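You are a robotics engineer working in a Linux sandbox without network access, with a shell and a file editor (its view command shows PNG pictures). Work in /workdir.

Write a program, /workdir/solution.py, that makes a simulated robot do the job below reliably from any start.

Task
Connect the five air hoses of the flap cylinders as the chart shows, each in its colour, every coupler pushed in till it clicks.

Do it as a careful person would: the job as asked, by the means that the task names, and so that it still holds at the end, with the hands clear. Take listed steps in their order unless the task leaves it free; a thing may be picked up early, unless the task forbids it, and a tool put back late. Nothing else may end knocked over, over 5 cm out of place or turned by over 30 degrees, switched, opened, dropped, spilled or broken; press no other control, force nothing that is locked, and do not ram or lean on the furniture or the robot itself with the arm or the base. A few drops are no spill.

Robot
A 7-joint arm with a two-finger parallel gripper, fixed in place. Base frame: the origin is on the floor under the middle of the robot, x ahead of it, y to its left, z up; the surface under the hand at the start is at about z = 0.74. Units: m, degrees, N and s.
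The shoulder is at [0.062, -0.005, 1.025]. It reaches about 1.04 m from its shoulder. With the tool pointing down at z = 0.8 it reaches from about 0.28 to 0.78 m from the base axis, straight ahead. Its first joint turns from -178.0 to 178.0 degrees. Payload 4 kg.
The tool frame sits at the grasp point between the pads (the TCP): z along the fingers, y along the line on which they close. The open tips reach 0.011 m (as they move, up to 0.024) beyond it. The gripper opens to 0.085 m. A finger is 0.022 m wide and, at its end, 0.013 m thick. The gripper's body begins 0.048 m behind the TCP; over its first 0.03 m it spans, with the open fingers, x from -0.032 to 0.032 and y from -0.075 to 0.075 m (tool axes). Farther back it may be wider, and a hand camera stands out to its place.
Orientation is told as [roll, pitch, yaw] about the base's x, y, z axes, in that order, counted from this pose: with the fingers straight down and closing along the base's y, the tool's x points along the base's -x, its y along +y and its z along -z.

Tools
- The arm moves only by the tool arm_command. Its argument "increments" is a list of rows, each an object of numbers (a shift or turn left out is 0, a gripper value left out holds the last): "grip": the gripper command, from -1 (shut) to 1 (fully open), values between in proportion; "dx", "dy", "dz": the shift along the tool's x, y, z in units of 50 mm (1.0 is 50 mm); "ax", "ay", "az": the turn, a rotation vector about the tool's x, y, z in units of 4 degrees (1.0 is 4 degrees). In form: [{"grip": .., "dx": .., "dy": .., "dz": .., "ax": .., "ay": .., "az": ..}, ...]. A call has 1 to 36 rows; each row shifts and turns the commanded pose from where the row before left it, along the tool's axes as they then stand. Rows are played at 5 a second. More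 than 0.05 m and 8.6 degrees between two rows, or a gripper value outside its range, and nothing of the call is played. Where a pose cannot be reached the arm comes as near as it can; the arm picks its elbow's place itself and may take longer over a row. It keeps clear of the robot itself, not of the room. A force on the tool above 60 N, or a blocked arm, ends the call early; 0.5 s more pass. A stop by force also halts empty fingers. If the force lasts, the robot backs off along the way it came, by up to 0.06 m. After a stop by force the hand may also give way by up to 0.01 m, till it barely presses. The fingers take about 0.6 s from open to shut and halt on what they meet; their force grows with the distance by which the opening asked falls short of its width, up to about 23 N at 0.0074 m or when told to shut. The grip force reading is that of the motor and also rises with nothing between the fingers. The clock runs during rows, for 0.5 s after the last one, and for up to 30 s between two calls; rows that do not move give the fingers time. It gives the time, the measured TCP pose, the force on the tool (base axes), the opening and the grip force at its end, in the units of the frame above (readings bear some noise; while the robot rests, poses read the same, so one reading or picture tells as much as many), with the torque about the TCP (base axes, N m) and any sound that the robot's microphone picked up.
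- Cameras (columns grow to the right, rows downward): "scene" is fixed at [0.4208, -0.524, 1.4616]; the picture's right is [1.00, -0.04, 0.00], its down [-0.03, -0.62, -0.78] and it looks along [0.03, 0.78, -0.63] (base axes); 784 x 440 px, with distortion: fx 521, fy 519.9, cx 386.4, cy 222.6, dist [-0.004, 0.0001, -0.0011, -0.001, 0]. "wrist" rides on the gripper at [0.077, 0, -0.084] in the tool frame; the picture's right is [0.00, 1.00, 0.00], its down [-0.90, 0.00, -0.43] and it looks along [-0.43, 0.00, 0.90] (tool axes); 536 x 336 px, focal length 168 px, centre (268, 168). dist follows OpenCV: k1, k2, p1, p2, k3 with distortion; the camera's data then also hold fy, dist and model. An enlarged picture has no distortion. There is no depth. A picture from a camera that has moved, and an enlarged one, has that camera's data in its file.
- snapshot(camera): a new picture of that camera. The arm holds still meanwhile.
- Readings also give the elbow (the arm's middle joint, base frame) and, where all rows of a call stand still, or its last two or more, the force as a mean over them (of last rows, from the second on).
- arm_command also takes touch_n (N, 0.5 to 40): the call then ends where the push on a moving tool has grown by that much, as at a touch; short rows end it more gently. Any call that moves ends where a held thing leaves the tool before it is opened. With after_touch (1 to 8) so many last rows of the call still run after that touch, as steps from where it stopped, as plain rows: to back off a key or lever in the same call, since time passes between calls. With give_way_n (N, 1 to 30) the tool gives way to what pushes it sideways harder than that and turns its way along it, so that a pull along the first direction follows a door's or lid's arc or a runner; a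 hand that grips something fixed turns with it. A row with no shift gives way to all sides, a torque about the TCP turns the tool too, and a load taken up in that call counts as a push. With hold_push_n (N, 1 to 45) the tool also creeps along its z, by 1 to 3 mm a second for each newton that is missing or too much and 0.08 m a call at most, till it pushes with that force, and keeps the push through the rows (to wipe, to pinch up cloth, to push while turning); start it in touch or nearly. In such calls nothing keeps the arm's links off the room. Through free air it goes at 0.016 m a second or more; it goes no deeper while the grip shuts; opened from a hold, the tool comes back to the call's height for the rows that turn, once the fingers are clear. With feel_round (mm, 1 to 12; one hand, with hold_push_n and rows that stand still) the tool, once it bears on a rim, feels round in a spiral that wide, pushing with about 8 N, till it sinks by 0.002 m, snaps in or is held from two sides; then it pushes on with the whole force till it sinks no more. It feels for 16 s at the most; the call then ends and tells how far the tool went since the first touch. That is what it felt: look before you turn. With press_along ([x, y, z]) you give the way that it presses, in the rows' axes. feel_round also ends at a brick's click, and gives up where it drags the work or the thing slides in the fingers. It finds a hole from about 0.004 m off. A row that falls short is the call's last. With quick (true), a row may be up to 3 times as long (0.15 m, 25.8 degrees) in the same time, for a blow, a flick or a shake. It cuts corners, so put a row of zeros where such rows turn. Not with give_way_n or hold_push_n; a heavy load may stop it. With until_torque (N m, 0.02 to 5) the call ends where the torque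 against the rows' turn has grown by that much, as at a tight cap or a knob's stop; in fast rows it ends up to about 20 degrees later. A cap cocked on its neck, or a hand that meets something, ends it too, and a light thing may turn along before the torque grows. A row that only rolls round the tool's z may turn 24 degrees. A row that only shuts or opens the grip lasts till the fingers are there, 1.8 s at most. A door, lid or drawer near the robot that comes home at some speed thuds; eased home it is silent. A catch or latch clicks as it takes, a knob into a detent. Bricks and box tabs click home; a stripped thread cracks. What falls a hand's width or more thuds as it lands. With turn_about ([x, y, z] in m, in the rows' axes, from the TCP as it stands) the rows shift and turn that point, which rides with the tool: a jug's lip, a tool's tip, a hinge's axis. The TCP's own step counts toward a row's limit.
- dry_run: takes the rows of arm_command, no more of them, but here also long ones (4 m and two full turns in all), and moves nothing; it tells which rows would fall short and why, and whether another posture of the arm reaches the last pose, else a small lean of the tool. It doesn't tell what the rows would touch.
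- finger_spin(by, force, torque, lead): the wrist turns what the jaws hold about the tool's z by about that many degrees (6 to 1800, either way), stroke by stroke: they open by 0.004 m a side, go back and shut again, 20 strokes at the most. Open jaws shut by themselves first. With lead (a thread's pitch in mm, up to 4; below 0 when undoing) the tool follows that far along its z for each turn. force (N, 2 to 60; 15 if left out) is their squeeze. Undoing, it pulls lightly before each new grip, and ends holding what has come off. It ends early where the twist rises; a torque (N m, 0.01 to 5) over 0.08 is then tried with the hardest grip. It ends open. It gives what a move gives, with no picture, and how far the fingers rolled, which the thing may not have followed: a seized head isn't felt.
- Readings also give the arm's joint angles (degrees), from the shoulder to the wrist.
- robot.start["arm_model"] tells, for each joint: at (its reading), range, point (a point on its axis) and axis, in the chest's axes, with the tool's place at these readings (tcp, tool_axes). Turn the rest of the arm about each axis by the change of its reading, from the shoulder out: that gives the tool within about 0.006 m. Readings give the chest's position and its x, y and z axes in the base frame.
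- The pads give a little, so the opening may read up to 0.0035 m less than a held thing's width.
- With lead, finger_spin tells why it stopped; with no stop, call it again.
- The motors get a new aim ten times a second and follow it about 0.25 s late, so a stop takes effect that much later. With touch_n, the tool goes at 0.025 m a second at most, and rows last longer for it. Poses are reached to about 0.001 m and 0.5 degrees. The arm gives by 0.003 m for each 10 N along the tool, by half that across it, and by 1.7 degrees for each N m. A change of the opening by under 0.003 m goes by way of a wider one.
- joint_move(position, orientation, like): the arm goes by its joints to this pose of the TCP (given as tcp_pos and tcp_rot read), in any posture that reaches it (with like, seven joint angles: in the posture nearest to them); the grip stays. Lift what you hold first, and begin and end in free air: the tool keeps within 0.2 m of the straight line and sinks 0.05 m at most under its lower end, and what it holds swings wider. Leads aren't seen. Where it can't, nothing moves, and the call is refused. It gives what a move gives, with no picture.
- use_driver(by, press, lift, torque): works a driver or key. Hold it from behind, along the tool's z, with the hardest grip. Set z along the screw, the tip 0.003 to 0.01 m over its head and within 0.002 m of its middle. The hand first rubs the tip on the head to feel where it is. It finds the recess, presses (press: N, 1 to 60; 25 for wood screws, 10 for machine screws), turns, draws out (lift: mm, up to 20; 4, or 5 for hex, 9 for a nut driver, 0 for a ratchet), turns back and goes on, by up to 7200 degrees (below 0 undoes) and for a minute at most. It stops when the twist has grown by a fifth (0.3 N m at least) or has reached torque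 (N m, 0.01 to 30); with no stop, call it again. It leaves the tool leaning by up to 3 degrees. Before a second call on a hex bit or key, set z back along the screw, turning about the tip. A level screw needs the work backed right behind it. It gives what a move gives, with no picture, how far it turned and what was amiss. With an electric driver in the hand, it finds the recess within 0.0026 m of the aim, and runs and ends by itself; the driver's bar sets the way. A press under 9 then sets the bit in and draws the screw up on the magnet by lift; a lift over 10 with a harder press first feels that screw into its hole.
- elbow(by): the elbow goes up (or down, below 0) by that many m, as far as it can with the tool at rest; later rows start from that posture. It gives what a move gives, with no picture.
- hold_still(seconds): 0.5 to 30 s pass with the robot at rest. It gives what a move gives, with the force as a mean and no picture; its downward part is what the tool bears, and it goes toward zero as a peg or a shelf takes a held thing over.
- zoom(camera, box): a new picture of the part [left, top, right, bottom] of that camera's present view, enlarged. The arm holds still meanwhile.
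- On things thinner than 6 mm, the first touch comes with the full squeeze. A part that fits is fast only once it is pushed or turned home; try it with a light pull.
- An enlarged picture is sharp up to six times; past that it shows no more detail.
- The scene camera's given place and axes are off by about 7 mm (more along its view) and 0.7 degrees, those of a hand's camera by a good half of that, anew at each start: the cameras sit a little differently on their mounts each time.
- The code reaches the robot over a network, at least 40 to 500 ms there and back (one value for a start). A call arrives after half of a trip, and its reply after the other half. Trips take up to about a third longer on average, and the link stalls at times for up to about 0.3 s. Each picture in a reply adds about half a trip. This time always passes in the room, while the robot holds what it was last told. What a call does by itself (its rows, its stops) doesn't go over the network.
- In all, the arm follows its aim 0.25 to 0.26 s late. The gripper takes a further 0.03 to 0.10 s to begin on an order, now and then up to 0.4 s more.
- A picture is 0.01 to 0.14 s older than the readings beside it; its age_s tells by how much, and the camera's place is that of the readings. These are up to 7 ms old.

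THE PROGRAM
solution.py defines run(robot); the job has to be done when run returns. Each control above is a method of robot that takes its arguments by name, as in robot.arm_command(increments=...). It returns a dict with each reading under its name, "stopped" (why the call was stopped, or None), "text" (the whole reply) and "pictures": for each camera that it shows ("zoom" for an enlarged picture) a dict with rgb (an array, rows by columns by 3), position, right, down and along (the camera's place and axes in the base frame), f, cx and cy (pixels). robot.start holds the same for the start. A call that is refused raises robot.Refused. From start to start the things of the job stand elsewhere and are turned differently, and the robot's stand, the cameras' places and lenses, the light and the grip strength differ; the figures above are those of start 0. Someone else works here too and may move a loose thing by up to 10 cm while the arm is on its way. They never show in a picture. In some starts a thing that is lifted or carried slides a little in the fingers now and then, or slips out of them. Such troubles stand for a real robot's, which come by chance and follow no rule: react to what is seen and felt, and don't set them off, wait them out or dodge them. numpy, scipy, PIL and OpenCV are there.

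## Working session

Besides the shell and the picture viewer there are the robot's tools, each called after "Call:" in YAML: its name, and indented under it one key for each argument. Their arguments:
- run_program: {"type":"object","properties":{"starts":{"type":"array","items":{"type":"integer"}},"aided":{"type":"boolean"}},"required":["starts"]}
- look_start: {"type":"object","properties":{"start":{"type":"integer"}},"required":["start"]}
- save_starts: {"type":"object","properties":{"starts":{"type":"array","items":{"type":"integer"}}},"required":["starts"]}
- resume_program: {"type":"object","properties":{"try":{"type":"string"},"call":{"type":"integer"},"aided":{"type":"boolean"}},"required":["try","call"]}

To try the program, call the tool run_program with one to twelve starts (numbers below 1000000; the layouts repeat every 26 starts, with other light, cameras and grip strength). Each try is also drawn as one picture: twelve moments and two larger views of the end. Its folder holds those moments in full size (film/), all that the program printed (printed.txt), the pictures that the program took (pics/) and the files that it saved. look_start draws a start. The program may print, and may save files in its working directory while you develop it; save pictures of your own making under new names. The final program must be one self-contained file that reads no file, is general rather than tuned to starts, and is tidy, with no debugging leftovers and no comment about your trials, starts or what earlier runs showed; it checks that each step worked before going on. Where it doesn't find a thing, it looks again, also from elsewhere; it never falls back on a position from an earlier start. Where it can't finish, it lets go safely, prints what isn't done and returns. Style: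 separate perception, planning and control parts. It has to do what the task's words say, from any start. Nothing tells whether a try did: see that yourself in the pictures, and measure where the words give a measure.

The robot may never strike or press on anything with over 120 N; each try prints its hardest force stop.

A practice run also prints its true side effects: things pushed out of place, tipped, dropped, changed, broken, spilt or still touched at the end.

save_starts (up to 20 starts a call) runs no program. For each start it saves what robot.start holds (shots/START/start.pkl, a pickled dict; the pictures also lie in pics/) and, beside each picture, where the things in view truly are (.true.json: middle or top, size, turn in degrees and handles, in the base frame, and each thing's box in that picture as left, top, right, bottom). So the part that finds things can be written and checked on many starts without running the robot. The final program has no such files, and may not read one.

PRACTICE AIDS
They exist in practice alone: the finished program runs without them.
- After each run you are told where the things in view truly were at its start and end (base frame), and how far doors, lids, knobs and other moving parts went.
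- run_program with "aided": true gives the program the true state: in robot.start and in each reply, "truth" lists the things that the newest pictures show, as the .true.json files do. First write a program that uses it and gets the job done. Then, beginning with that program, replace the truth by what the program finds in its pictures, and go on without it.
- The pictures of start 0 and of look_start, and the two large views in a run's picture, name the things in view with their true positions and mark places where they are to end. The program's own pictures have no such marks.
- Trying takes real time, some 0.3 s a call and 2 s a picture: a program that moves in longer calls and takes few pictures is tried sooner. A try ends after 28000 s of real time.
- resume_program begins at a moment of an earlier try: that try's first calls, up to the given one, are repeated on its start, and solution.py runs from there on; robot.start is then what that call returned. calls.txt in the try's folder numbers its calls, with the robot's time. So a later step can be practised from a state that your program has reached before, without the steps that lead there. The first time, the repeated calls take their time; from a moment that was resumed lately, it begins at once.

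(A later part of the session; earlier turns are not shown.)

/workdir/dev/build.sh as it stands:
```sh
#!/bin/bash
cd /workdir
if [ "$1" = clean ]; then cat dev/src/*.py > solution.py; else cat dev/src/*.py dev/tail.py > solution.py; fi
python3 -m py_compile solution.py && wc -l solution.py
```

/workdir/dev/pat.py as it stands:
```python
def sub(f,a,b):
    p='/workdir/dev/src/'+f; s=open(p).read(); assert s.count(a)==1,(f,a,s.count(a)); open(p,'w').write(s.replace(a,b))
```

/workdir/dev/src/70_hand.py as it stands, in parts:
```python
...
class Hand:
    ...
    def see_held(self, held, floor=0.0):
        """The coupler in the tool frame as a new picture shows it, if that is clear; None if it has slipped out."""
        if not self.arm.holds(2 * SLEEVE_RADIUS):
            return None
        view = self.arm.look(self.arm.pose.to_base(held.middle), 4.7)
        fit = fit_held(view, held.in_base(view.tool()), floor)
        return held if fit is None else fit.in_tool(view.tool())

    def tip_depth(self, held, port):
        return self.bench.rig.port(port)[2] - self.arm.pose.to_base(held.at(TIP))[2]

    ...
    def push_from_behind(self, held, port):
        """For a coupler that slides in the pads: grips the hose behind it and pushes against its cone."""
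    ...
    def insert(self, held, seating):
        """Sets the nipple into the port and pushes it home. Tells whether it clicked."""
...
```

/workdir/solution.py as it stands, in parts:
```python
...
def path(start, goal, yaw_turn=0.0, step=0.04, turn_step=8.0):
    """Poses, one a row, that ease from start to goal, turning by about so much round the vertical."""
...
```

```bash
cd /workdir && cat dev/src/45_joints.py dev/src/50_path.py dev/src/60_arm.py dev/src/65_scout.py
```

```text
class Linkage:
    """The arm's joints, and where they put the tool."""

    def __init__(self, start):
        model = start["arm_model"]
        chest = Pose(np.array(start["chest position"]), np.array(start["chest axes"]).T)
        self.at, self.limits = np.array(model["at"]), np.array(model["range"]).T
        self.points, self.axes = chest.to_base(model["point"]), unit(model["axis"] @ chest.axes.T)
        self.tool = Pose.read(start)

    def place(self, joints):
        """The tool's pose, and its shift and spin for a radian of each joint."""
        link, points, axes = Pose(np.zeros(3), np.eye(3)), [], []
        for point, axis, rotation in zip(self.points, self.axes, turn(self.axes * (joints - self.at)[:, None])):
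            points.append(link.to_base(point))
            axes.append(link.axes @ axis)
            link = Pose(link.to_base(point - rotation @ point), link.axes @ rotation)
        pose = Pose(link.to_base(self.tool.place), link.axes @ self.tool.axes)
        return pose, np.vstack([np.cross(axes, pose.place - points).T, np.transpose(axes)])

    def reach(self, joints, goal, free=1.0):
        """The joints after the least motion of the free ones to a pose, or None."""
        for _ in range(20):
            pose, rates = self.place(joints)
            error = np.concatenate([goal.place - pose.place, Rotation.from_matrix(goal.axes @ pose.axes.T).as_rotvec()])
            if np.linalg.norm(error) < 0.002:
                return joints
            rates = rates * free
            step = np.degrees(rates.T @ np.linalg.solve(rates @ rates.T + 1e-4 * np.eye(6), error))
            joints = joints + step / max(np.abs(step).max() / 25.0, 1.0)
        return None

    def posture(self, pose, swivel=0.0):
        """The joints for a pose with the elbow up, or swivelled by so much; None where it is out of reach."""
        seed = np.array([bearing_of(pose), 20.0, swivel, 90.0, 0.0, 70.0, winding_of(pose) - 180.0])
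        joints = self.reach(seed, pose, np.arange(7) != 2)
        return None if joints is None or self.awkwardness(wrapped(joints)[None]) == np.inf else wrapped(joints)

    def awkwardness(self, track):
        """How near a row of postures comes to the joints' ends, and how fast it swings them."""
        margins = np.minimum(track - self.limits[0], self.limits[1] - track).min(axis=0)
        if margins.min() < 2.0:
            return np.inf
        fastest = np.abs(np.diff(track, axis=0)).max(initial=0.0)
        sideways = np.abs(track[:, 2]).max()
        return (3 * crowding(margins, np.array([25, 20, 25, 8, 30, 12, 30])).sum()
                + (fastest / 35.0) ** 2 + (sideways / 110.0) ** 4)

    def rehearse(self, poses):
        """The best posture from which to go through the poses, with its awkwardness."""
        options = [(np.inf, None)]
        for swivel in (0.0, 35.0, -35.0):
            track = [self.posture(poses[0], swivel)]
            for pose in poses[1:]:
                if track[-1] is not None:
                    track.append(self.reach(track[-1], pose))
            if track[-1] is not None:
                options.append((self.awkwardness(np.array(track)) + abs(swivel) / 350.0, track[0]))
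            if options[-1][0] < 0.3:
                break
        return min(options, key=lambda option: option[0])

    def halfway(self, first, second):
        """A posture between two that has the tool no lower than they have."""
        floor = min(self.place(joints)[0].place[2] for joints in (first, second))
        joints = (first + second) / 2
        for _ in range(30):
            pose, rates = self.place(joints)
            if pose.place[2] < floor:
                joints = joints + 2.0 * unit(rates[2] * [0, 1, 0, 1, 0, 0, 0])
        return joints


# ======================================================================================
# Planning: paths
# ======================================================================================

def path(start, goal, yaw_turn=0.0, step=0.04, turn_step=8.0):
    """Poses, one a row, that ease from start to goal, turning by about so much round the vertical."""
    (yaw, swing), (goal_yaw, goal_swing) = start.yaw_and_swing(), goal.yaw_and_swing()
    yaw_turn += wrapped(goal_yaw - yaw - yaw_turn)

    def at(share):
        return Pose.compose(start.place + share * (goal.place - start.place),
                            yaw + share * yaw_turn, swing + share * (goal_swing - swing))

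    axes = Rotation.from_matrix([at(share).axes for share in np.linspace(0.0, 1.0, 13)])
    fastest_turn = 12 * np.degrees((axes[:-1].inv() * axes[1:]).magnitude().max())
    rows = max(distance(goal.place, start.place) / step, fastest_turn / turn_step)
    count = int(np.ceil(rows)) + 1 if rows > 1 else 1
    speeds = np.minimum(np.minimum(np.arange(1, count + 1), np.arange(count, 0, -1)), 2)
    return [at(share) for share in np.cumsum(speeds) / speeds.sum()]


def path_through(*stops, step=0.02):
    return [pose for start, goal in zip(stops, stops[1:]) for pose in path(start, goal, step=step)]


def carrying_route(obstacles, start, goal, yaw_turn, held):
    """A path that rises, crosses and sinks, as low as the things on the bench allow; None if there is none."""
    speed, opening = {"step": 0.025, "turn_step": 6.0}, 2 * SLEEVE_RADIUS
    ends = [obstacles.room(pose, opening, held) for pose in (start, goal)]
    fixed_gap = min(0.02, *(0.7 * room.fixed - 0.001 for room in ends))
    loose_gap = min(0.02, *(room.loose - 0.004 for room in ends))
    lowest, found = min(start.place[2], goal.place[2]), []
    for height in np.arange(lowest, max(obstacles.rig.origin[2] + 0.16, lowest) + 0.001, 0.035):
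        first, second = (pose.shifted(max(height - pose.place[2], 0.0) * UP) for pose in (start, goal))
        crossing = [clear_of_shoulder(pose) for pose in path(first, second, yaw_turn, **speed)]
        poses = ((path(start, first, **speed) if height > start.place[2] else []) + crossing
                 + (path(crossing[-1], goal, **speed) if distance(crossing[-1].place, goal.place) > 1e-6 else []))
        rooms = [obstacles.room(pose, opening, held) for pose in poses]
        if min(room.fixed for room in rooms) >= fixed_gap:
            lacking = sum(max(loose_gap - room.loose, 0.0) for room in rooms)
            if lacking == 0:
                return poses
            found.append((lacking + 0.05 * height, poses))
    return min(found, key=lambda f: f[0])[1] if found else None


def retreat(pose):
    """Poses in which the hand draws back along its fingers, trailing behind the wrist, till it is high up."""
    goal = np.append(SHOULDER[:2] + 0.4 * level(bearing_of(pose))[:2], SAFE_HEIGHT + WRIST_BEHIND_TCP + 0.05)
    poses = [pose]
    for step in np.minimum(0.01 + 0.004 * np.arange(30), 0.035):
        if pose.place[2] >= SAFE_HEIGHT:
            break
        way = unit(unit(goal - pose.wrist()) - ramp(step, 0.04, 0.015) * 1.5 * pose.axes[:, 2])
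        wrist = clear_of_shoulder(pose.shifted(step * way)).wrist()
        fingers = unit(pose.place - wrist)
        pose = Pose(wrist + WRIST_BEHIND_TCP * fingers, turn_onto(pose.axes[:, 2], fingers) @ pose.axes)
        poses.append(pose)
    return poses


def approach(pose, winding):
    """Poses that come down from high up to a pose at which the hand is wound by about so much."""
    poses = retreat(pose)[::-1]
    winding = winding_of(poses[0], winding)
    unwound = poses[0].turned(np.clip(winding, 35.0, 325.0) - winding)
    return [unwound, *path(unwound, poses[0]), *poses[1:]]


# ======================================================================================
# Planning: where to look from
# ======================================================================================

def looking_pose(rig, target, slant, yaw, span, above_axis=18.0):
    """The tool's pose at which the camera sees the target clear of the fingers.

    The line of sight slants from straight down toward the rig's back and right; the yaw is against the rig.
    """
    sight = turn(slant[0] * rig.right - slant[1] * rig.back) @ -UP
    axes = Pose.compose(np.zeros(3), rig.yaw + 90.0 + yaw, np.zeros(3)).axes
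    axes = turn_onto(axes @ CAMERA_AXES @ turn([above_axis, 0.0, 0.0])[:, 2], sight) @ axes
    return clear_of_shoulder(Pose(target - span * sight - axes @ CAMERA_PLACE, axes))


def viewpoints(linkage, rig, target, slants, span, yaw=180.0, lowest=SAFE_HEIGHT, above_axis=18.0):
    """Postures from which a place is seen along about the given lines of sight."""
    def tour(change):
        poses = [looking_pose(rig, target, np.add(slant, change[:2]), yaw + change[2], span, above_axis)
                 for slant in slants]
        return [pose.shifted(pose.axes[:, 2] * max(lowest - pose.place[2], 0.0) / pose.axes[2, 2]) for pose in poses]

    def cost(change):
        return np.sum((np.array(change) / 25.0) ** 2) + sum(
            8 * strain(pose) ** 2 + 8 * overwound(winding_of(pose)) + 3 * crowding(distance(pose.wrist()[:2], SHOULDER[:2]), 0.2)
            for pose in tour(change))

    best = []
    for change in sorted(product((0, -10, 10, -20, 20), (0, -12, 12, 24), (0, -20, 20)), key=cost)[:15]:
        best = max(best, [joints for joints in map(linkage.posture, tour(change)) if joints is not None], key=len)
        if len(best) == len(slants):
            break
    return best


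# ======================================================================================
# Control: the arm
# ======================================================================================

class Setback(Exception):
    """A step didn't work and may be tried anew."""


def rows_along(start, poses, split=True):
    """The rows of arm_command that lead from a pose through the given ones."""
    rows = []
    for pose in poses:
        spin = Rotation.from_matrix(start.axes.T @ pose.axes).as_rotvec(degrees=True)
        count = 1 + int(max(distance(start.place, pose.place) / 0.049, np.linalg.norm(spin) / 8.5)) * split
        for k in range(count):
            shift = start.to_tool(pose.place) @ turn(spin * k / count)
            values = np.concatenate([shift / 0.05, spin / 4.0]) / count
            rows.append(dict(zip(("dx", "dy", "dz", "ax", "ay", "az"), map(float, values))))
        start = pose
    return rows


class Arm:
    """Moves the robot, takes its pictures and keeps its last readings and what it has heard."""

    def __init__(self, robot):
        self.robot, self.linkage = robot, Linkage(robot.start)
        self.mount, self.tint = np.zeros(6), None
        self.clicks = self.pops = 0
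        self.reply = robot.start

    def call(self, control, **arguments):
        reply = getattr(self.robot, control)(**arguments)
        heard = " ".join(line for line in reply["text"].splitlines() if line.startswith("heard"))
        self.clicks += heard.count("snap") + heard.count("click")
        self.pops += heard.count("pop")
        if "tcp_pos" in reply:
            self.reply = reply
        return reply

    @property
    def pose(self):
        return Pose.read(self.reply)

    @property
    def opening(self):
        return self.reply["opening"]

    @property
    def upward_force(self):
        return self.reply["force"][2]

    def holds(self, width):
        return abs(self.opening - width + 0.0005) < 0.003

    def set_opening(self, width):
        self.call("arm_command", increments=[{"grip": float(np.clip(2 * width / FULL_OPENING - 1, -1.0, 1.0))}])

    def play(self, poses, **options):
        """Goes through the poses, one a row. Tells whether it got to the last."""
        rows = rows_along(self.pose, poses) + [{}]
        for first in range(0, len(rows), 36):
            reply = self.call("arm_command", increments=rows[first:first + 36], **options)
            if reply["stopped"] or "out of reach" in reply["text"]:
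                return False
        return True

    def go(self, goal, step=0.02, turn_step=6.0):
        return self.play(path(self.pose, goal, step=step, turn_step=turn_step))

    def align(self, point, goal, within):
        """Shifts the hand till the readings put a point of the tool frame at a goal near by."""
        for gain in (0.8, 0.6, 0.6):
            lacking = goal - self.pose.to_base(point)
            if np.linalg.norm(lacking * [1, 1, 0.4]) > within:
                self.play([self.pose.shifted(gain * lacking)])

    def creep(self, shift, force, step=0.002):
        """Goes straight by a shift. Tells whether a push of that force stopped it."""
        count = int(np.ceil(np.linalg.norm(shift) / step))
        self.play([self.pose.shifted(shift * k / count) for k in range(1, count + 1)], touch_n=force)
        return bool(self.reply["stopped"])

    def can_follow(self, poses):
        """Whether the arm can go through the poses from where it is."""
        picked = [poses[k] for k in np.unique(np.linspace(0, len(poses) - 1, 36).round().astype(int))]
        try:
            return "short" not in self.call("dry_run", increments=rows_along(self.pose, picked, split=False))["text"]
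        except self.robot.Refused:
            return False

    def withdraw(self):
        """Draws the hand back from the things and up."""
        if self.pose.place[2] < SAFE_HEIGHT - 0.01:
            self.play(retreat(self.pose)[1:])
        for _ in range(2):
            if self.pose.place[2] < SAFE_HEIGHT - 0.01:
                self.go(clear_of_shoulder(self.pose.shifted((SAFE_HEIGHT - self.pose.place[2]) * UP)))

    def swing_to(self, posture, splits=3):
        """Goes by the joints, in free air, into a posture. Tells whether it got there."""
        goal = self.linkage.place(posture)[0]
        angles = Rotation.from_matrix(goal.axes @ TOOL_DOWN).as_euler("xyz", degrees=True)
        try:
            return not self.call("joint_move", position=goal.place.tolist(), orientation=angles.tolist(),
                                 like=posture.tolist())["stopped"]
        except self.robot.Refused:
            halfway = self.linkage.halfway(np.array(self.reply["joint angles"]), posture)
            return splits > 0 and self.swing_to(halfway, splits - 1) and self.swing_to(posture, splits - 1)

    def look(self, point, zoom):
        """A picture of the wrist camera, enlarged around a point."""
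        right, down, along = (self.pose.axes @ CAMERA_AXES).T
        camera = View({**self.robot.start["pictures"]["wrist"], "position": self.pose.to_base(CAMERA_PLACE),
                       "right": right, "down": down, "along": along}, self.mount)
        size = np.array([camera.width, camera.height])
        half = np.ceil(size / zoom / 2)
        middle = np.clip(camera.project(point).round(), half, size - half)
        box = [int(k) for k in (*(middle - half), *(middle + half))]
        return View(self.call("zoom", camera="wrist", box=box)["pictures"]["zoom"], self.mount, self.tint)

    def views_of(self, rig, target, slants, span, zoom, **options):
        """Pictures of a place in the rig's frame along several lines of sight."""
        target = rig.to_base(target)
        postures = viewpoints(self.linkage, rig, target, slants, span, **options)
        return [self.look(target, zoom) for posture in postures if self.swing_to(posture)]


# ======================================================================================
# Control: looking about
# ======================================================================================

# For measuring the rig: where to look (u, v), with which yaw and at which slant.
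RIG_LOOKS = ((-0.19, 0.03, -35, 35), (-0.19, 0.03, -90, 0), (0.0, 0.0, 180, 0),
             (0.2, 0.0, 90, 0), (0.2, 0.0, 10, 35), (0.0, 0.0, 45, 35))
SURVEY_SLANTS = (((16, 20), (16, -20), (-16, 0)), ((30, 0), (0, -22), (0, 22)))


def rough_rigs(arm):
    """Rough poses of the rig: from the first pictures, then from new ones with the arm elsewhere."""
    yield find_plate([View(arm.robot.start["pictures"]["scene"])], NOMINAL_BENCH_HEIGHT)
    for bearing in (45.0, 0.0, 90.0, -45.0):
        if arm.swing_to(np.array([bearing, -5.0, 0.0, 90.0, 0.0, 70.0, 0.0])):
            for camera in ("scene", "wrist"):
                yield find_plate([View(arm.call("snapshot", camera=camera)["pictures"][camera])], NOMINAL_BENCH_HEIGHT)


def find_rig(arm):
    """The rig, measured together with the wrist camera's mount and tint; or None."""
    for rough in filter(None, rough_rigs(arm)):
        views = [view for u, v, yaw, slant in RIG_LOOKS for view in arm.views_of(
            rough, [u, v, 0.0], [(slant, 0)], 0.28, 2.0, yaw=yaw, lowest=0.96, above_axis=12.0)]
        rig, mount, sightings = measure_rig(views, rough) if len(views) > 2 else (None, None, 0)
        if sightings >= 15:
            arm.mount, arm.tint = mount, measure_tint(views)
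            print(f"found the rig from {sightings} sightings of its ports")
            return rig
    return None


def find_links(arm, rig):
    """The links of the chart, or none; where they aren't clear, it looks again at what it saw of them."""
    u = 0.08
    for slant, zoom, elsewhere in (((45, 0), 1.6, -0.2), ((40, 10), 1.9, 0.3), ((52, -10), 1.4, 0.0), ((35, 0), 2.1, 0.0)):
        for view in arm.views_of(rig, [u, 0.2, 0.09], [slant], 0.5, zoom):
            lines = chart_lines(view, rig)
            if links := links_of(lines, rig):
                print("the chart shows: " + "; ".join(map(str, links)))
                return links
            u = np.mean([rig.to_rig(ends)[:, 0] for _, ends in lines]) if lines else elsewhere
    return []


def survey(arm, bench, place, slants):
    """Looks at a part of the bench and renews what is known of the hoses. Gives those that it saw."""
    views = arm.views_of(bench.rig, [*place, -0.01], slants, 0.44, 1.7)
    found = find_hoses(views, bench) if len(views) > 1 else []
    bench.hoses = found + [hose for hose in bench.hoses
                           if np.mean(sum(view.shows(view.project(hose.line)) for view in views) >= 2) < 0.3]
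    return found


def search(arm, bench, links):
    """The hose for each link that has one in sight. Looks again, also elsewhere, till one shows a loose coupler."""
    side, done = np.sign(links[0].middle), bench.done_ends(links[0])
    home = (0.4 * PORTS[done[0]][0] + 0.6 * links[0].middle, -0.08) if done else (0.21 * side, -0.12)
    looks = [(home, 0, 0.22), (home, 1, 0.22), ((-0.21 * side, -0.12), 0, 1.0), ((0.1 * side, -0.05), 1, 1.0)]
    picks = {}
    for place, slants, farthest in looks:
        for hose in picks.values():
            place = bench.rig.to_rig(hose.line[[0, -1]]).mean(axis=0)[:2]
        found = survey(arm, bench, place, SURVEY_SLANTS[slants])
        picks = {link: hose for link in links if (hose := hose_for(link, found, bench, farthest))}
        if any(hose.loose or slants and len(hose.line) > 30 for hose in picks.values()):
            break
    return picks


def inspect(arm, bench):
    """Looks at the plugged ports, and counts those as open again whose coupler isn't home."""
    for u in (-0.17, 0.17):
        views = arm.views_of(bench.rig, [u, 0.0, 0.02], ((15, 0), (35, 20), (35, -20)), 0.42, 2.4)
        for port in unseated(views, bench, suspect=arm.pops > 0):
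            print(f"the coupler in {port} has come out")
            del bench.plugged[port]
    arm.pops = 0
```

```bash
cd /workdir && cat dev/src/55_grasp.py
```

```text
# ======================================================================================
# Planning: grasps
# ======================================================================================

LEANS = (38.0, 45.0, 52.0)
ROLLS = (0, 4, -4, 9, -9, 18, -18, 32, -32, 48, -48, 65, -65, 85, -85, 110, -110, 135, -135, 160, -160)
TOE_PLACE = 0.0065       # how far along the coupler the pads reach
STAND_OFF = 0.04


@dataclass
class Grasp:
    """A way to take a coupler: the fingers lean toward its tip, and the camera is on the tip's side."""
    coupler: Coupler
    lean: float
    side: np.ndarray
    opening: float
    pose: Pose
    cost: float

    @property
    def held(self):
        return self.coupler.in_tool(self.pose)

    def backed(self, span):
        """The pose that far back on the way in."""
        return self.pose.shifted(-span * unit(self.side + self.lean / 150.0 * self.coupler.axis - 0.4 * UP))


def grasp_of(coupler, lean, side, obstacles, least_depth=0.0038):
    """The deepest grasp from one side with the opening that fits best, or None."""
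    side = unit(side - (side @ coupler.axis) * coupler.axis)
    sine, cosine = np.sin(np.radians(lean)), np.cos(np.radians(lean))
    x, z = cosine * coupler.axis - sine * side, cosine * side + sine * coupler.axis
    axes = np.column_stack([x, np.cross(z, x), z])
    if z[2] > -0.3:
        return None

    def pose_at(depth):
        heel = coupler.at(TOE_PLACE - 2 * PAD_HALF_WIDTH * cosine) + depth * side
        return Pose(heel - axes @ [-PAD_HALF_WIDTH, 0.0, PAD_END], axes)

    if strain(pose_at(0.007)) > 1:
        return None
    best = None
    for opening, narrowness in ((0.032, 0.0), (0.024, 0.3), (0.019, 1.0)):
        fingers, depths = hand_points(opening)[0], np.arange(0.011, least_depth, -0.0004)
        tips = pose_at(0.0).to_base(fingers[fingers[:, 2] > 0.01])
        free = obstacles.rig.clearance(tips + depths[:, None, None] * side).min(axis=1) > 0.0003
        if not free.any():
            continue
        depth = depths[free.argmax()]
        grasp = Grasp(coupler, lean, side, opening, pose_at(depth), 0.0)
        rooms = [obstacles.room(grasp.backed(span), opening) for span in (0.0, 0.012, 0.026, STAND_OFF)]
        fingers_fixed, hand_fixed, fingers_loose, hand_loose = np.min([astuple(room) for room in rooms], axis=0)
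        if fingers_fixed < 0.0002 or hand_fixed < 0.002 or fingers_loose < -0.002 or hand_loose < -0.012:
            continue
        grasp.cost = (narrowness + 2 * crowding(depth, 0.009) + 2 * crowding(hand_fixed, 0.012)
                      + 1.5 * crowding(fingers_loose, 0.004) + 0.7 * crowding(hand_loose, 0.01)
                      + strain(grasp.pose) ** 2)
        best = grasp if best is None or grasp.cost < best.cost else best
        if fingers_loose > 0.004 and depth > 0.006 and hand_fixed > 0.008:
            break
    return best


def grasps_of(coupler, obstacles, leans=LEANS, rolls=ROLLS, side=None, least_depth=0.0038):
    """The grasps that have room, rolled round the coupler from a side, or from above."""
    side = unit(coupler.axis[2] * coupler.axis - UP + [1e-4, 0.0, 0.0]) if side is None else side
    grasps = [grasp_of(coupler, lean, turn(roll * coupler.axis) @ side, obstacles, least_depth)
              for lean, roll in product(leans, rolls)]
    return [grasp for grasp in grasps if grasp is not None]


def adapted(grasp, seen, obstacles):
    """The best grasp like a planned one for the coupler as it is seen from near by, or None."""
    side = turn_onto(grasp.coupler.axis, seen.axis) @ grasp.side
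    options = grasps_of(seen, obstacles, grasp.lean + np.array([0, -4, 4]), (0, 4, -4, 8, -8, 14, -14), side)
    return min(options, default=None, key=lambda option: option.cost + ((option.lean - grasp.lean) / 8.0) ** 2
               + (angle_between(option.side, side) / 25.0) ** 2)


def side_look(grasp, obstacles):
    """A pose before the stand-off from which the coupler is seen from another side."""
    poses = [clear_of_shoulder(grasp.backed(STAND_OFF + 0.02).shifted(rise * UP + aside * grasp.pose.axes[:, 1]))
             for rise in (0.03, 0.06) for aside in (0.07, -0.07)]

    def cost(pose):
        rooms = [obstacles.room(step, grasp.opening) for step in [pose, *path(pose, grasp.backed(STAND_OFF), step=0.02)]]
        return strain(pose) + max(4 * crowding(room.fixed, 0.02) + crowding(room.loose, 0.015) for room in rooms)

    return min(poses, key=cost)


def lifted(grasp, rig):
    """The pose in which a thing that was just taken is clear of the blocks."""
    start = grasp.backed(0.01)
    return clear_of_shoulder(start.shifted(max(rig.origin[2] + 0.055 - grasp.coupler.middle[2], 0.02) * UP))


# ======================================================================================
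# Planning: plugging a coupler in
# ======================================================================================

RELEASE_OPENING = 0.026
GATE_AHEAD, GATE_ABOVE = 0.05, 0.03
ARCH_SPAN = 0.24         # how far from an upright coupler the hose's other end comes to stand


def upright_pose(held, heading, tip):
    """The tool's pose at which the held coupler points straight down with its tip at a place."""
    side = unit(np.cross(held.axis, [0.0, 1.0, 0.0]))
    in_tool = np.column_stack([held.axis, side, np.cross(held.axis, side)])
    axes = np.column_stack([-UP, level(heading), np.cross(-UP, level(heading))]) @ in_tool.T
    return Pose(tip - axes @ held.at(TIP), axes)


@dataclass
class Seating:
    """The poses in which a held coupler is brought before a port, over it and home."""
    port: str
    heading: float
    gate: Pose
    hover: Pose
    home: Pose
    cost: float = 0.0


def seating_of(held, port, heading, obstacles):
    """The seating with the fingers pointing along a heading, or None where there is no room for it."""
    mouth = obstacles.rig.port(port)
    gate, hover, home = (upright_pose(held, heading, mouth + offset) for offset in (
        GATE_ABOVE * UP - GATE_AHEAD * level(heading), 0.012 * UP, (SEATED_HEIGHT - TIP) * UP))
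    if strain(home) > 0.9:
        return None
    gate = clear_of_shoulder(gate)
    rooms = [obstacles.room(pose, RELEASE_OPENING) for pose in (home, hover, gate)]
    hand_fixed = min(room.hand_fixed for room in rooms)
    if hand_fixed < 0.004 or min(room.fingers_fixed for room in rooms) < 0.001:
        return None
    return Seating(port, heading, gate, hover, home,
                   2 * crowding(hand_fixed, 0.018) + 0.4 * crowding(min(room.loose for room in rooms), 0.012)
                   + strain(home) ** 2 + (wrapped(heading - obstacles.rig.yaw - 90.0) / 75.0) ** 2)


def far_end(hose, coupler):
    """Where the hose's other end is, as far as that is known."""
    if hose.whole:
        return max(hose.line[[0, -1]], key=lambda end: distance(end, coupler.middle))
    return hose.line[-1] + (HOSE_LENGTH - 0.008 * len(hose.line)) * unit((hose.line[-1] - coupler.middle) * [1, 1, 0])


def trailed(end, stops):
    """Where a hose's loose end comes to stand when the other is carried upright through the stops."""
    for start, goal in zip(stops, stops[1:]):
        for place in np.linspace(start, goal, 12):
            away = (end - place) * [1, 1, 0]
            span = np.linalg.norm(away)
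            end = end + unit(away) * (np.clip(span, ARCH_SPAN - 0.02, ARCH_SPAN + 0.02) - span)
    return end


def lies_under(hose, hoses):
    """Whether another loose hose lies across this one."""
    for other in hoses:
        if other is not hose and not other.ports:
            gaps = hose.line[:, None] - other.line
            if np.any((np.linalg.norm(gaps[..., :2], axis=-1) < 0.006) & (gaps[..., 2] < -0.003)):
                return True
    return False


def gap_on_bench(points, obstacles):
    """The level distance of points from the nearest hose or coupler that lies low."""
    low = obstacles.loose[obstacles.rig.to_rig(obstacles.loose)[:, 2] < 0.0]
    return distance(points[..., None, :2], low[:, :2]).min(axis=-1, initial=1.0)


def trailing_cost(end, port, other_port, obstacles):
    """How badly a hose's loose end would stand for being plugged in next."""
    rig = obstacles.rig
    wanted = azimuth_of(np.sign(PORTS[other_port][0] - PORTS[port][0]) * rig.right - 0.7 * rig.back)
    return ((wrapped(azimuth_of(end - rig.port(port)) - wanted) / 45.0) ** 2 + 6.0 * (port == "AIR")
            + 4.0 * ramp(rig.to_rig(end)[1], -0.06, -0.02) + crowding(gap_on_bench(end, obstacles), 0.035))


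@dataclass
class Plugging:
    """How one coupler gets into one port: the hand's winding at the grasp, and its turn on the way."""
    link: Link
    hose: Hose
    grasp: Grasp
    seating: Seating
    winding: float
    yaw_turn: float
    cost: float

    def carry(self, bench, start, held, seating):
        """The way from a lifted pose to over the port, or None."""
        poses = carrying_route(Obstacles(bench, self.hose), start, seating.gate, self.yaw_turn, held)
        return poses and poses + path(seating.gate, seating.hover, step=0.015)

    def poses(self, bench):
        """The first pose near the coupler and all after it, or None."""
        grasp, seating = self.grasp, self.seating
        look, up = side_look(grasp, Obstacles(bench, grasp.coupler)), lifted(grasp, bench.rig)
        carry = self.carry(bench, up, grasp.held, seating)
        return carry and [look, *path_through(look, grasp.backed(STAND_OFF), grasp.pose, up), *carry,
                          *retreat(seating.home)[:5]]

    def resembles(self, other):
        return (self.grasp.coupler is other.grasp.coupler and self.seating.port == other.seating.port
                and abs(self.winding - other.winding) < 20 and abs(self.seating.heading - other.seating.heading) < 15)


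def pluggings(link, hose, bench):
    """All ways to plug a loose coupler of the hose into an open port of the link."""
    rig, others, plans = bench.rig, Obstacles(bench, hose), []
    for coupler in hose.loose:
        grasps, end = grasps_of(coupler, Obstacles(bench, coupler)), far_end(hose, coupler)
        for port, other_port in (link.ports, link.ports[::-1]):
            if port in bench.plugged or not grasps:
                continue
            mouth, new_end = rig.port(port), end
            cost = 2.5 * sum(distance(place, coupler.middle) < 0.015 for place in bench.mishaps)
            if not hose.ports:
                new_end = trailed(end, [coupler.middle, mouth - GATE_AHEAD * rig.back, mouth])
                cost += (trailing_cost(new_end, port, other_port, others) + distance(coupler.middle, mouth) / 0.3
                         + lies_under(hose, bench.hoses))
            trailing, new_trailing = azimuth_of(end - coupler.middle), azimuth_of(new_end - mouth)
            seatings = {}
            for grasp in grasps:
                if grasp.lean not in seatings:
                    found = (seating_of(grasp.held, port, rig.yaw + 90.0 + off, others) for off in range(-90, 91, 10))
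                    seatings[grasp.lean] = [seating for seating in found if seating is not None]
                before = wrapped(grasp.pose.yaw_and_swing()[0] - trailing)
                for seating in seatings[grasp.lean]:
                    after = wrapped(seating.heading - new_trailing)
                    yaw_turn = after - before + wrapped(new_trailing - trailing)
                    change = yaw_turn - wrapped(bearing_of(seating.home) - bearing_of(grasp.pose))
                    winding = winding_of(grasp.pose, 180.0 - change / 2)
                    wound = max(overwound(winding), overwound(winding + change))
                    if max(abs(before), abs(after)) <= 130 and wound < 1.5:
                        plans.append(Plugging(link, hose, grasp, seating, winding, yaw_turn, (
                            cost + grasp.cost + seating.cost + wound ** 2 + 0.2 * ((grasp.lean - 45.0) / 7.0) ** 2
                            + 0.3 * ((after - before) / 90.0) ** 2 + ((abs(after) - 70.0) / 45.0) ** 2)))
    return plans


# ======================================================================================
# Planning: laying a hose's end out in the open
# ======================================================================================

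@dataclass
class Shifting:
    """How a hose is pinched near an end, and the pose in which it is let go."""
    hose: Hose
    grasp: Grasp
    width: float
    goal: Pose
    winding: float
    yaw_turn: float
    cost: float

    def carry(self, bench):
        """The way from the pinch to over the goal."""
        over_plate = bench.rig.to_rig(self.hose.line)[:, 1].max() > -0.03 and not self.hose.ports
        height = max(self.grasp.pose.place[2], self.goal.place[2]) + (0.09 if over_plate else 0.045)
        first, second = (clear_of_shoulder(pose.shifted((height - pose.place[2]) * UP))
                         for pose in (self.grasp.pose, self.goal))
        return (path(self.grasp.pose, first, step=0.015) + path(first, second, self.yaw_turn, 0.02, 6.0)
                + path(second, self.goal.shifted(0.02 * UP), step=0.015))

    def poses(self, bench):
        """The first pose near the hose and all after it, or None."""
        first, carry = self.grasp.backed(STAND_OFF), self.carry(bench)
        obstacles = Obstacles(bench)
        if min(obstacles.room(pose, self.width).fixed for pose in carry) < 0.0:
            return None
        return [first, *path_through(first, self.grasp.pose), *carry, self.goal]

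    def resembles(self, other):
        return distance(self.grasp.pose.place, other.grasp.pose.place) < 0.02 and abs(self.winding - other.winding) < 25


def open_places(hose, end, pointing, bench):
    """The best places on the bench for a hose's end, each with the turn that it gets and a cost."""
    rig, others, places = bench.rig, Obstacles(bench, hose), []
    grid = plane_grid(rig.to_base([0.0, 0.0, BENCH_Z]), rig.right, rig.back,
                      np.arange(-0.42, 0.421, 0.02), np.arange(-0.21, -0.099, 0.015)).reshape(-1, 3)
    for place in grid[(distance(grid[:, :2], end[:2]) > 0.03) & (distance(grid[:, :2], end[:2]) < 0.4)]:
        cost = (distance(place[:2], end[:2]) / 0.15) ** 2 + ((rig.to_rig(place)[1] + 0.15) / 0.08) ** 2
        if hose.ports:
            port = rig.port(hose.ports[0])
            turns = [wrapped(azimuth_of(place - port) - azimuth_of(end - port))]
            cost += ((distance(place[:2], port[:2]) - ARCH_SPAN + 0.01) / 0.015) ** 2
        else:
            turns = [0.0, 25.0, -25.0, 55.0, -55.0]
        for yaw_turn in turns:
            way = level(pointing + yaw_turn)
            stretch = place + np.outer([-0.06, -0.03, 0.0, 0.025, 0.05], way)
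            places.append((cost + 5 * crowding(gap_on_bench(stretch, others) + [0.02, 0.01, 0, 0, 0.005], 0.04).max()
                           + (yaw_turn / 70.0) ** 2 + (not hose.ports) * 3 * (way @ rig.back) ** 2
                           + 4 * ramp(rig.to_rig(stretch[2:])[:, 1].max(), -0.1, -0.06), place, yaw_turn))
    return sorted(places, key=lambda p: p[0])[:1]


def shiftings(hose, bench):
    """All ways to lay a loose end of the hose where there is room to take its coupler."""
    floor, plans = bench.rig.origin[2] + BENCH_Z, []
    lines = [hose.line[::-1]] if hose.ports else [hose.line, hose.line[::-1]] if hose.whole else [hose.line]
    for line in (line for line in lines if len(line) > 6):
        pinches = [(grasp, 2 * SLEEVE_RADIUS, 0.0) for coupler in hose.loose if distance(coupler.middle, line[0]) < 0.05
                   for axis in (coupler.axis, -coupler.axis)
                   for grasp in grasps_of(replace(coupler, middle=coupler.at(-0.006), axis=axis),
                                          Obstacles(bench, coupler), (0.0, 20.0), ROLLS[:7], least_depth=0.0013)]
        for k in range(3, min(len(line) - 2, 22), 2):
            for axis in np.outer([1, -1], unit(line[k - 2] - line[k + 2])):
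                pinches += [(grasp, 2 * HOSE_RADIUS, (k / 14.0) ** 2) for grasp in grasps_of(
                    Coupler(hose.colour, line[k], axis), Obstacles(bench), (0.0, 25.0), (0, 18, -18), least_depth=0.0013)]
        for cost, place, yaw_turn in open_places(hose, line[0], azimuth_of(line[0] - line[5]), bench):
            for grasp, width, remoteness in pinches:
                goal = Pose(place + turn(yaw_turn * UP) @ (grasp.pose.place - line[0]), grasp.pose.turned(yaw_turn).axes)
                lowest = goal.to_base(hand_points(0.032)[0])[:, 2].min()
                goal = goal.shifted(max(floor + 0.002 - lowest, 0.03 * bool(hose.ports)) * UP)
                winding = winding_of(grasp.pose, 180.0 - yaw_turn / 2)
                failures = sum(distance(mishap, grasp.coupler.middle) < 0.012 for mishap in bench.mishaps)
                plans.append(Shifting(hose, grasp, width, goal, winding, yaw_turn, (
                    cost + grasp.cost + remoteness + 1.5 * failures + strain(goal) ** 2
                    + 2 * max(overwound(winding), overwound(winding + yaw_turn)))))
    return plans


# ======================================================================================
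# Planning: what to do next
# ======================================================================================

@dataclass
class Errand:
    """A plan that the arm's joints allow: the posture to begin in, the way down and the poses after it."""
    plan: object
    posture: np.ndarray
    way_down: list
    onward: list
    cost: float


def errands(plans, bench, linkage):
    """The best of the plans that the arm's joints allow, from the cheapest on."""
    tried, found = [], []
    for plan in sorted(plans, key=lambda p: p.cost):
        if len(tried) == 25 or len(found) > 2 and plan.cost > min(errand.cost for errand in found):
            break
        if any(map(plan.resembles, tried)):
            continue
        tried.append(plan)
        if poses := plan.poses(bench):
            way_down, obstacles = approach(poses[0], plan.winding), Obstacles(bench)
            rooms = [obstacles.room(pose, plan.grasp.opening) for pose in way_down]
            awkwardness, posture = linkage.rehearse(way_down + poses[1:])
            if posture is not None and awkwardness < np.inf and min(room.fixed for room in rooms) > 0.004:
                found.append(Errand(plan, posture, way_down, poses[1:],
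                                    plan.cost + awkwardness + 0.5 * max(crowding(room.loose, 0.01) for room in rooms)))
    return sorted(found, key=lambda errand: errand.cost)


def next_links(links, bench):
    """The links to work on now: a half-done one, else the one at the back, else those of one side."""
    for wanted in (bench.done_ends, lambda link: "AIR" in link.ports, lambda link: link.middle < 0):
        if any(map(wanted, links)):
            return list(filter(wanted, links))
    return links


def hose_for(link, hoses, bench, farthest):
    """The hose that hangs in a port of the link, else the nearest free one of its colour; or None."""
    def offset(hose):
        return abs(bench.rig.to_rig(hose.line)[:, 0].mean() - link.middle) + 0.1 * (not hose.whole)

    return min((hose for hose in hoses if hose.colour == link.colour and hose.ports == bench.done_ends(link)
                and (hose.ports or offset(hose) < farthest)), key=offset, default=None)
```

```bash
cd /workdir && cat dev/src/70_hand.py dev/src/80_job.py dev/tail.py; cat dev/sm.sh dev/lg.sh
```

```text
# ======================================================================================
# Control: handling couplers and hoses
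# ======================================================================================

# Where the tip is set down, try by try: ahead of the port's middle and to its left.
ENTRY_OFFSETS = 0.001 * np.array([(0, 0), (0, 0), (1.3, 0), (-1.3, 0), (0, 1.2), (0, -1.2), (2.6, 0), (-2.6, 0)])


class Hand:
    """Carries out errands."""

    def __init__(self, arm, bench):
        self.arm, self.bench = arm, bench

    def begin(self, choices):
        """Comes down for the first of the errands that the arm can follow. Gives its plan, or None."""
        arm = self.arm
        for errand in choices[:4]:
            if arm.swing_to(errand.posture) and arm.can_follow(errand.way_down + errand.onward):
                arm.set_opening(errand.plan.grasp.opening)
                if not arm.play(errand.way_down):
                    raise Setback("the arm was stopped on its way down")
                return errand.plan
        return None

    def close_on(self, grasp, width):
        """Goes in from the stand-off and shuts the fingers on a thing of that width."""
        arm = self.arm
        if abs(grasp.opening - arm.opening) > 0.003:
            arm.set_opening(grasp.opening)
        arm.go(grasp.backed(0.018), 0.012, 4.0)
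        if not arm.creep(grasp.pose.place - arm.pose.place, 4.0, 0.004):
            arm.align(np.zeros(3), grasp.pose.place, 0.0008)
        if distance(arm.pose.place, grasp.pose.place) < 0.0035:
            arm.set_opening(0.0)
            if arm.holds(width):
                return
            arm.set_opening(grasp.opening)
        arm.go(grasp.backed(STAND_OFF), 0.015)
        raise Setback("the fingers didn't get hold")

    def sight(self, grasp):
        """The coupler as two close pictures show it, the second from the stand-off."""
        arm, coupler, rig = self.arm, grasp.coupler, self.bench.rig
        views = [arm.look(coupler.middle, 3.5)]
        arm.go(grasp.backed(STAND_OFF), 0.025)
        views.append(arm.look(coupler.middle, 4.0))
        seen = fit_coupler(views, coupler)
        if likeness_of(views, seen) < 0.75:
            near = [other for other in find_couplers(views, coupler.colour, rig)
                    if distance(other.middle, coupler.middle) < 0.015 and angle_between(other.axis, coupler.axis) < 35]
            if not near:
                raise Setback("the coupler isn't where it was seen")
            seen = near[0]
        return settled(seen, rig, 0.0015)

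    def see_held(self, held, floor=0.0):
        """The coupler in the tool frame as a new picture shows it, if that is clear; None if it has slipped out."""
        if not self.arm.holds(2 * SLEEVE_RADIUS):
            return None
        view = self.arm.look(self.arm.pose.to_base(held.middle), 4.7)
        fit = fit_held(view, held.in_base(view.tool()), floor)
        return held if fit is None else fit.in_tool(view.tool())

    def tip_depth(self, held, port):
        return self.bench.rig.port(port)[2] - self.arm.pose.to_base(held.at(TIP))[2]

    def push(self, way, forces):
        """Pushes down by a way, with rising force. Tells whether it clicked."""
        arm, clicks, goal = self.arm, self.arm.clicks, self.arm.pose.place[2] - way
        for force in forces:
            give = max(force - arm.upward_force, 2.0) / ARM_STIFFNESS
            arm.creep(-(max(arm.pose.place[2] - goal, 0.0) + give) * UP, 30.0)
            if arm.clicks > clicks:
                return True
        return False

    def push_from_behind(self, held, port):
        """For a coupler that slides in the pads: grips the hose behind it and pushes against its cone."""
        arm = self.arm
        lacking, cone = TIP - SEATED_HEIGHT - self.tip_depth(held, port), arm.pose.to_base(held.at(CONE_BACK))
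        arm.set_opening(0.022)
        arm.go(arm.pose.shifted((cone[2] - arm.pose.to_base([PAD_HALF_WIDTH, 0.0, PAD_END])[2] + 0.001) * UP), 0.008)
        arm.set_opening(0.0)
        return arm.holds(2 * HOSE_RADIUS) and self.push(max(lacking, 0.0), (20.0, 26.0, 30.0, 30.0))

    def insert(self, held, seating):
        """Sets the nipple into the port and pushes it home. Tells whether it clicked."""
        arm, port, mouth = self.arm, seating.port, self.bench.rig.port(seating.port)
        for ahead, aside in ENTRY_OFFSETS:
            held = self.see_held(held)
            if held is None or seating_of(held, port, seating.heading, Obstacles(self.bench)) is None:
                return False
            aim, clicks = mouth + ahead * level(seating.heading) + aside * level(seating.heading + 90.0), arm.clicks
            arm.go(upright_pose(held, seating.heading, aim + 0.004 * UP), 0.006, 3.0)
            arm.align(held.at(TIP), aim + 0.0025 * UP, 0.0006)
            arm.creep((self.tip_depth(held, port) - 0.0065) * UP, 6.0, 0.0012)
            if self.tip_depth(held, port) > 0.0018:
                if arm.clicks > clicks or self.push(TIP - SEATED_HEIGHT - self.tip_depth(held, port), (16.0, 20.0, 24.0)):
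                    return True
                held = self.see_held(held, mouth[2] + 0.001) or held
                if self.tip_depth(held, port) > 0.005 and held is not self.see_held(held, mouth[2] + 0.001):
                    return self.push_from_behind(held, port)
            arm.go(arm.pose.shifted((max(self.tip_depth(held, port), 0.0) + 0.014) * UP), 0.006)
        return False

    def lay_back(self, way):
        """Takes what the fingers still hold back along the way that it came, and lowers it to the bench."""
        arm = self.arm
        if arm.opening > 0.002:
            nearest = int(np.argmin([distance(pose.place, arm.pose.place) for pose in way]))
            arm.play(path(arm.pose, way[nearest], step=0.015) + way[:nearest][::-1])
            arm.creep(-0.11 * UP, 3.0, 0.005)
        arm.set_opening(0.032)

    def plug(self, plan):
        """Takes the plan's coupler and plugs it in."""
        arm, bench, port = self.arm, self.bench, plan.seating.port
        grasp = adapted(plan.grasp, self.sight(plan.grasp), Obstacles(bench, plan.grasp.coupler))
        if grasp is None:
            raise Setback("there is no room for the fingers")
        self.close_on(grasp, 2 * SLEEVE_RADIUS)
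        held, up = grasp.coupler.in_tool(arm.pose), lifted(grasp, bench.rig)
        arm.go(up)
        held = self.see_held(held)
        seating = held and seating_of(held, port, plan.seating.heading, Obstacles(bench))
        carry = seating and plan.carry(bench, arm.pose, held, seating)
        if not (carry and arm.can_follow(carry)):
            self.lay_back([up])
            raise Setback("the coupler can't be brought to its port as it is held")
        if not (arm.play(carry) and self.insert(held, seating)):
            self.lay_back([up, *carry])
            raise Setback(f"the coupler didn't go into {port}")
        bench.plugged[port] = plan.link.colour
        arm.set_opening(RELEASE_OPENING)
        print(f"a {plan.link.colour} coupler clicked into {port}")

    def shift(self, plan):
        """Lays the end of the plan's hose out in the open."""
        arm = self.arm
        self.close_on(plan.grasp, plan.width)
        arm.play(plan.carry(self.bench))
        arm.creep(min(plan.goal.place[2] - arm.pose.place[2], -0.002) * UP, 3.0, 0.004)
        arm.set_opening(0.024)
        print(f"laid a {plan.hose.colour} hose out anew")

    def carry_out(self, choices):
        """Carries out the first of the errands that can be begun, and draws back. Tells whether there was one."""
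        plan = None
        try:
            if plan := self.begin(choices):
                self.bench.mishaps.append(plan.grasp.coupler.middle)
                (self.plug if isinstance(plan, Plugging) else self.shift)(plan)
                self.bench.mishaps.pop()
        finally:
            if self.arm.opening < 0.016:
                self.arm.set_opening(RELEASE_OPENING)
            self.arm.withdraw()
        return plan is not None


# ======================================================================================
# Control: the job
# ======================================================================================

POOR_PLAN = 6.0          # the cost above which a hose is first laid out anew
TRIES = (5, 9)           # how many steps may bring a link no further, in the first and the second round


def step(arm, bench, links, patient):
    """Plugs in one coupler of one of the links or, where none can be taken well, lays a hose out anew."""
    picks = search(arm, bench, links)
    if not picks:
        raise Setback(f"can't find the {links[0]}")
    hand = Hand(arm, bench)
    ways = errands([plan for link, hose in picks.items() for plan in pluggings(link, hose, bench)], bench, arm.linkage)
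    good = [errand for errand in ways if errand.cost < POOR_PLAN or not patient]
    if hand.carry_out(good):
        return
    if hand.carry_out(errands([plan for hose in picks.values() for plan in shiftings(hose, bench)], bench, arm.linkage)):
        return
    if not hand.carry_out(ways[len(good):]):
        raise Setback(f"no way to take the {links[0]}")


def open_links(links, bench):
    return [link for link in links if len(bench.done_ends(link)) < 2]


def connect(arm, bench, links):
    """Works on the links till all are seen to be done or the tries are used up."""
    fruitless = Counter()
    for tries in (*TRIES, TRIES[-1]):
        while due := next_links([link for link in open_links(links, bench) if fruitless[link] < tries], bench):
            count = len(bench.plugged)
            try:
                step(arm, bench, due, patient=fruitless[due[0]] % 3 < 2)
            except (Setback, arm.robot.Refused) as setback:
                print(setback)
            if arm.pops:
                inspect(arm, bench)
            if len(bench.plugged) <= count:
                fruitless.update(due)
        inspect(arm, bench)
        if not open_links(links, bench):
            return


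def run(robot):
    arm = Arm(robot)
    arm.withdraw()
    rig = find_rig(arm)
    links = find_links(arm, rig) if rig else []
    if not links:
        print(f"not done: no hose is connected, as the {'chart' if rig else 'rig'} wasn't made out")
        return
    bench = Bench(rig)
    connect(arm, bench, links)
    left = open_links(links, bench)
    print("not done: " + "; ".join(map(str, left)) if left else "done: all five hoses are connected")


# ---- development logging ----
import pickle as _pickle, time as _time, traceback as _tb, sys as _sys
_LOG = open("log.txt", "w")
_STATE = {"n": 0, "truth": [], "clock": 0.0, "pic": 0, "step": 0}
def _log(*a):
    print(f"[{_STATE['n']} {_STATE['clock']:.0f}s]", *a, file=_LOG, flush=True)
def _r(v, n=1): return np.round(np.asarray(v, float), n).tolist()
class _Proxy:
    def __init__(self, robot):
        self._robot, self.start, self.Refused = robot, robot.start, robot.Refused
    def __getattr__(self, name):
        def call(**kw):
            try:
                r = getattr(self._robot, name)(**kw)
            except self._robot.Refused as e:
                _log("REFUSED", name, e); raise
            _STATE["n"] += 1
            _STATE["clock"] = r.get("clock", _STATE["clock"])
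            if r.get("truth"): _STATE["truth"] = r["truth"]
            opts = {k: v for k, v in kw.items() if k != "increments"}
            extra = [l[:200] for l in r["text"].splitlines() if l.startswith(("heard", "stopped")) or "short" in l or "out of reach" in l]
            if name == "joint_move":
                off = np.abs(np.array(r["joint angles"]) - kw["like"]).max()
                if off > 8: extra.append(f"OFF {_r(kw['like'], 0)}")
            if "tcp_pos" in r:
                _log("   .", name, len(kw.get("increments", [])), opts if name == "arm_command" else "", _r(r["tcp_pos"], 4), _r(r["tcp_rot"], 0), "F", _r(r["force"]), "op", r["opening"], "gf", r["grasp_force"], "j", _r(r["joint angles"], 0), r["stopped"] or "", *extra)
            else:
                _STATE["pic"] += name == "zoom"
                _log("   .", name, f"#{_STATE['pic'] - 1}" if name == "zoom" else "", *extra)
            return r
        return call
def _true_couplers():
    t = _STATE["truth"]
    t = t.get("things", t) if isinstance(t, dict) else t
    return [x for x in t if x.get("name") == "hose coupler"]
def _vs_truth(c):
    cs = _true_couplers()
    if not cs: return ""
    x = min(cs, key=lambda x: distance(x["centre"], c.middle))
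    return f"err {_r(1000 * (c.middle - np.array(x['centre'])))} tilt {x.get('tilt')}/{angle_between(c.axis, -UP):.0f}"
def _wrap(owner, name, after):
    g = owner if isinstance(owner, dict) else None
    inner = g[name] if g else getattr(owner, name)
    def outer(*a, **k):
        t0 = _time.process_time()
        try:
            r = inner(*a, **k)
        except Setback as e:
            if name == "step": _log("SETBACK", e)
            raise
        try:
            text = after(r, *a, **k)
            if text is not None: _log(name, f"cpu {_time.process_time() - t0:.1f}", text)
        except Exception: _log(name, "LOGFAIL", _tb.format_exc().splitlines()[-1])
        return r
    if g: g[name] = outer
    else: setattr(owner, name, outer)
def _hoses(rig, hs):
    return "".join(f"\n      {h.colour} n={len(h.line)} {h.ports} " + " | ".join(f"{_r(rig.to_rig(c.middle), 3)} ax {_r(c.axis @ rig.axes, 2)} {_vs_truth(c)}" for c in h.loose) for h in hs)
def _plan(rig, p):
    head = f"{p.link.colour}->{p.seating.port} hd {wrapped(p.seating.heading - rig.yaw - 90):.0f}" if isinstance(p, Plugging) else f"SHIFT {p.hose.colour} w {p.width} to {_r(rig.to_rig(p.goal.place), 2)}"
    return (f"{head} from {_r(rig.to_rig(p.grasp.coupler.middle), 3)} lean {p.grasp.lean:.0f} op {p.grasp.opening} "
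            f"tilt {angle_between(p.grasp.pose.axes[:, 2], -UP):.0f} wind {p.winding:.0f} turn {p.yaw_turn:.0f} cost {p.cost:.1f} (g {p.grasp.cost:.1f})")
def _held(h): return "None" if h is None else f"{_r(h.middle * 1000, 2)} yaw/pivot {_r(np.degrees(np.arcsin(h.axis[1:])), 1)}"
def _cal(rig, arm):
    _pickle.dump({"rig": (rig.origin, rig.yaw, rig.offsets), "mount": arm.mount, "tint": astuple(arm.tint)}, open("cal.pkl", "wb"))
    return f"{_r(rig.origin, 4)} {rig.yaw:.2f} mount {_r(arm.mount[:3] * 1000)} {_r(arm.mount[3:], 2)}"
def _survey(r, arm, bench, *a):
    _pickle.dump({"plugged": dict(bench.plugged), "mishaps": list(bench.mishaps), "pic": _STATE["pic"],
                  "hoses": [(h.colour, h.line, [(c.middle, c.axis) for c in h.loose], h.ports) for h in bench.hoses]}, open(f"bench_{_STATE['n']}.pkl", "wb"))
    return _hoses(bench.rig, r)
_G = globals()
_wrap(_G, "find_rig", lambda r, arm: _cal(r, arm))
_wrap(_G, "survey", _survey)
_wrap(_G, "step", lambda r, *a, **k: None)
_wrap(_G, "unseated", lambda r, views, bench, suspect: f"{r} " + " ".join(f"{1000 * (fit_coupler(views, bench.rig.seated(p, c)).middle - bench.rig.seated(p, c).middle)[2]:.1f}" for p, c in bench.plugged.items() if sum(v.shows(v.project(bench.rig.port(p)), 25) for v in views) > 1))
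_wrap(_G, "errands", lambda r, plans, bench, *a: f"{len(plans)} plans, errands {[round(float(e.cost), 1) for e in r]}")
_wrap(_G, "fit_held", lambda r, *a: "UNCLEAR" if r is None else None)
_wrap(Hand, "begin", lambda r, hand, ch: r and _plan(hand.bench.rig, r) + f" #{[e.plan is r for e in ch].index(True)}")
_wrap(Hand, "sight", lambda r, hand, g: f"moved {_r(1000 * (r.middle - g.coupler.middle))} {angle_between(r.axis, g.coupler.axis):.0f} deg {_vs_truth(r)}")
_wrap(Hand, "see_held", lambda r, hand, *a: _held(r) + " " + ("" if r is None else _vs_truth(r.in_base(hand.arm.pose))))
_wrap(Hand, "push", lambda r, *a: r)
_wrap(Hand, "insert", lambda r, *a: r)
_run = run
def run(robot):
    try:
        _run(_Proxy(robot))
    except Exception:
        open("crash.txt", "w").write(_tb.format_exc()); print('CRASH', _tb.format_exc().splitlines()[-1]); _log("CRASH")
#!/bin/bash
# step summary: plans, setbacks and oddities only
grep -a '^\[' /workdir/runs/$1/log.txt | grep -a 'begin\|SETBACK\|REFUSED\|CRASH\|UNCLEAR\|False\|None\|OFF\|short\|pop\|thud\|unseated\|LOGFAIL\|errands \[\]' | sed -E 's/ cpu [0-9.]+//; s/\.0([],])/\1/g; s/ +/ /g' | cut -c1-${2:-150}
#!/bin/bash
# lg.sh run from to [width]
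awk -v a=$2 -v b=$3 '{ if (match($0,/^\[[0-9]+ /)) n=substr($0,2,RLENGTH-2)+0; if (n>=a && n<=b) print }' /workdir/runs/$1/log.txt | grep -a "^\[" | sed -E 's/arm_command//; s/stopped in row ([0-9]+).*/STOP\1/; s/\.0([],])/\1/g; s/\{\}//; s/row [0-9, ]+ \(row/(row/; s/ +/ /g' | cut -c1-${4:-190}
```

```bash
cd /workdir && cat dev/pat.py && python - <<'E'
import sys; sys.path.insert(0,'dev')
from pat import sub
sub('70_hand.py','''                held = self.see_held(held, mouth[2] + 0.001) or held
                if self.tip_depth(held, port) > 0.005 and held is not self.see_held(held, mouth[2] + 0.001):
                    return self.push_from_behind(held, port)
''','''                slid = self.see_held(held, mouth[2] + 0.001) or held
                if slid is not held and self.tip_depth(slid, port) > 0.005:
                    return self.push_from_behind(slid, port)
''')
E
dev/build.sh; grep -n "slid = " solution.py
```

```text
def sub(f,a,b):
    p='/workdir/dev/src/'+f; s=open(p).read(); assert s.count(a)==1,(f,a,s.count(a)); open(p,'w').write(s.replace(a,b))
2079 solution.py
806:        slid = Coupler(guess.colour, middle - deeper * bulge, turn(pivot * closing) @ axis)
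1869:                slid = self.see_held(held, mouth[2] + 0.001) or held
```

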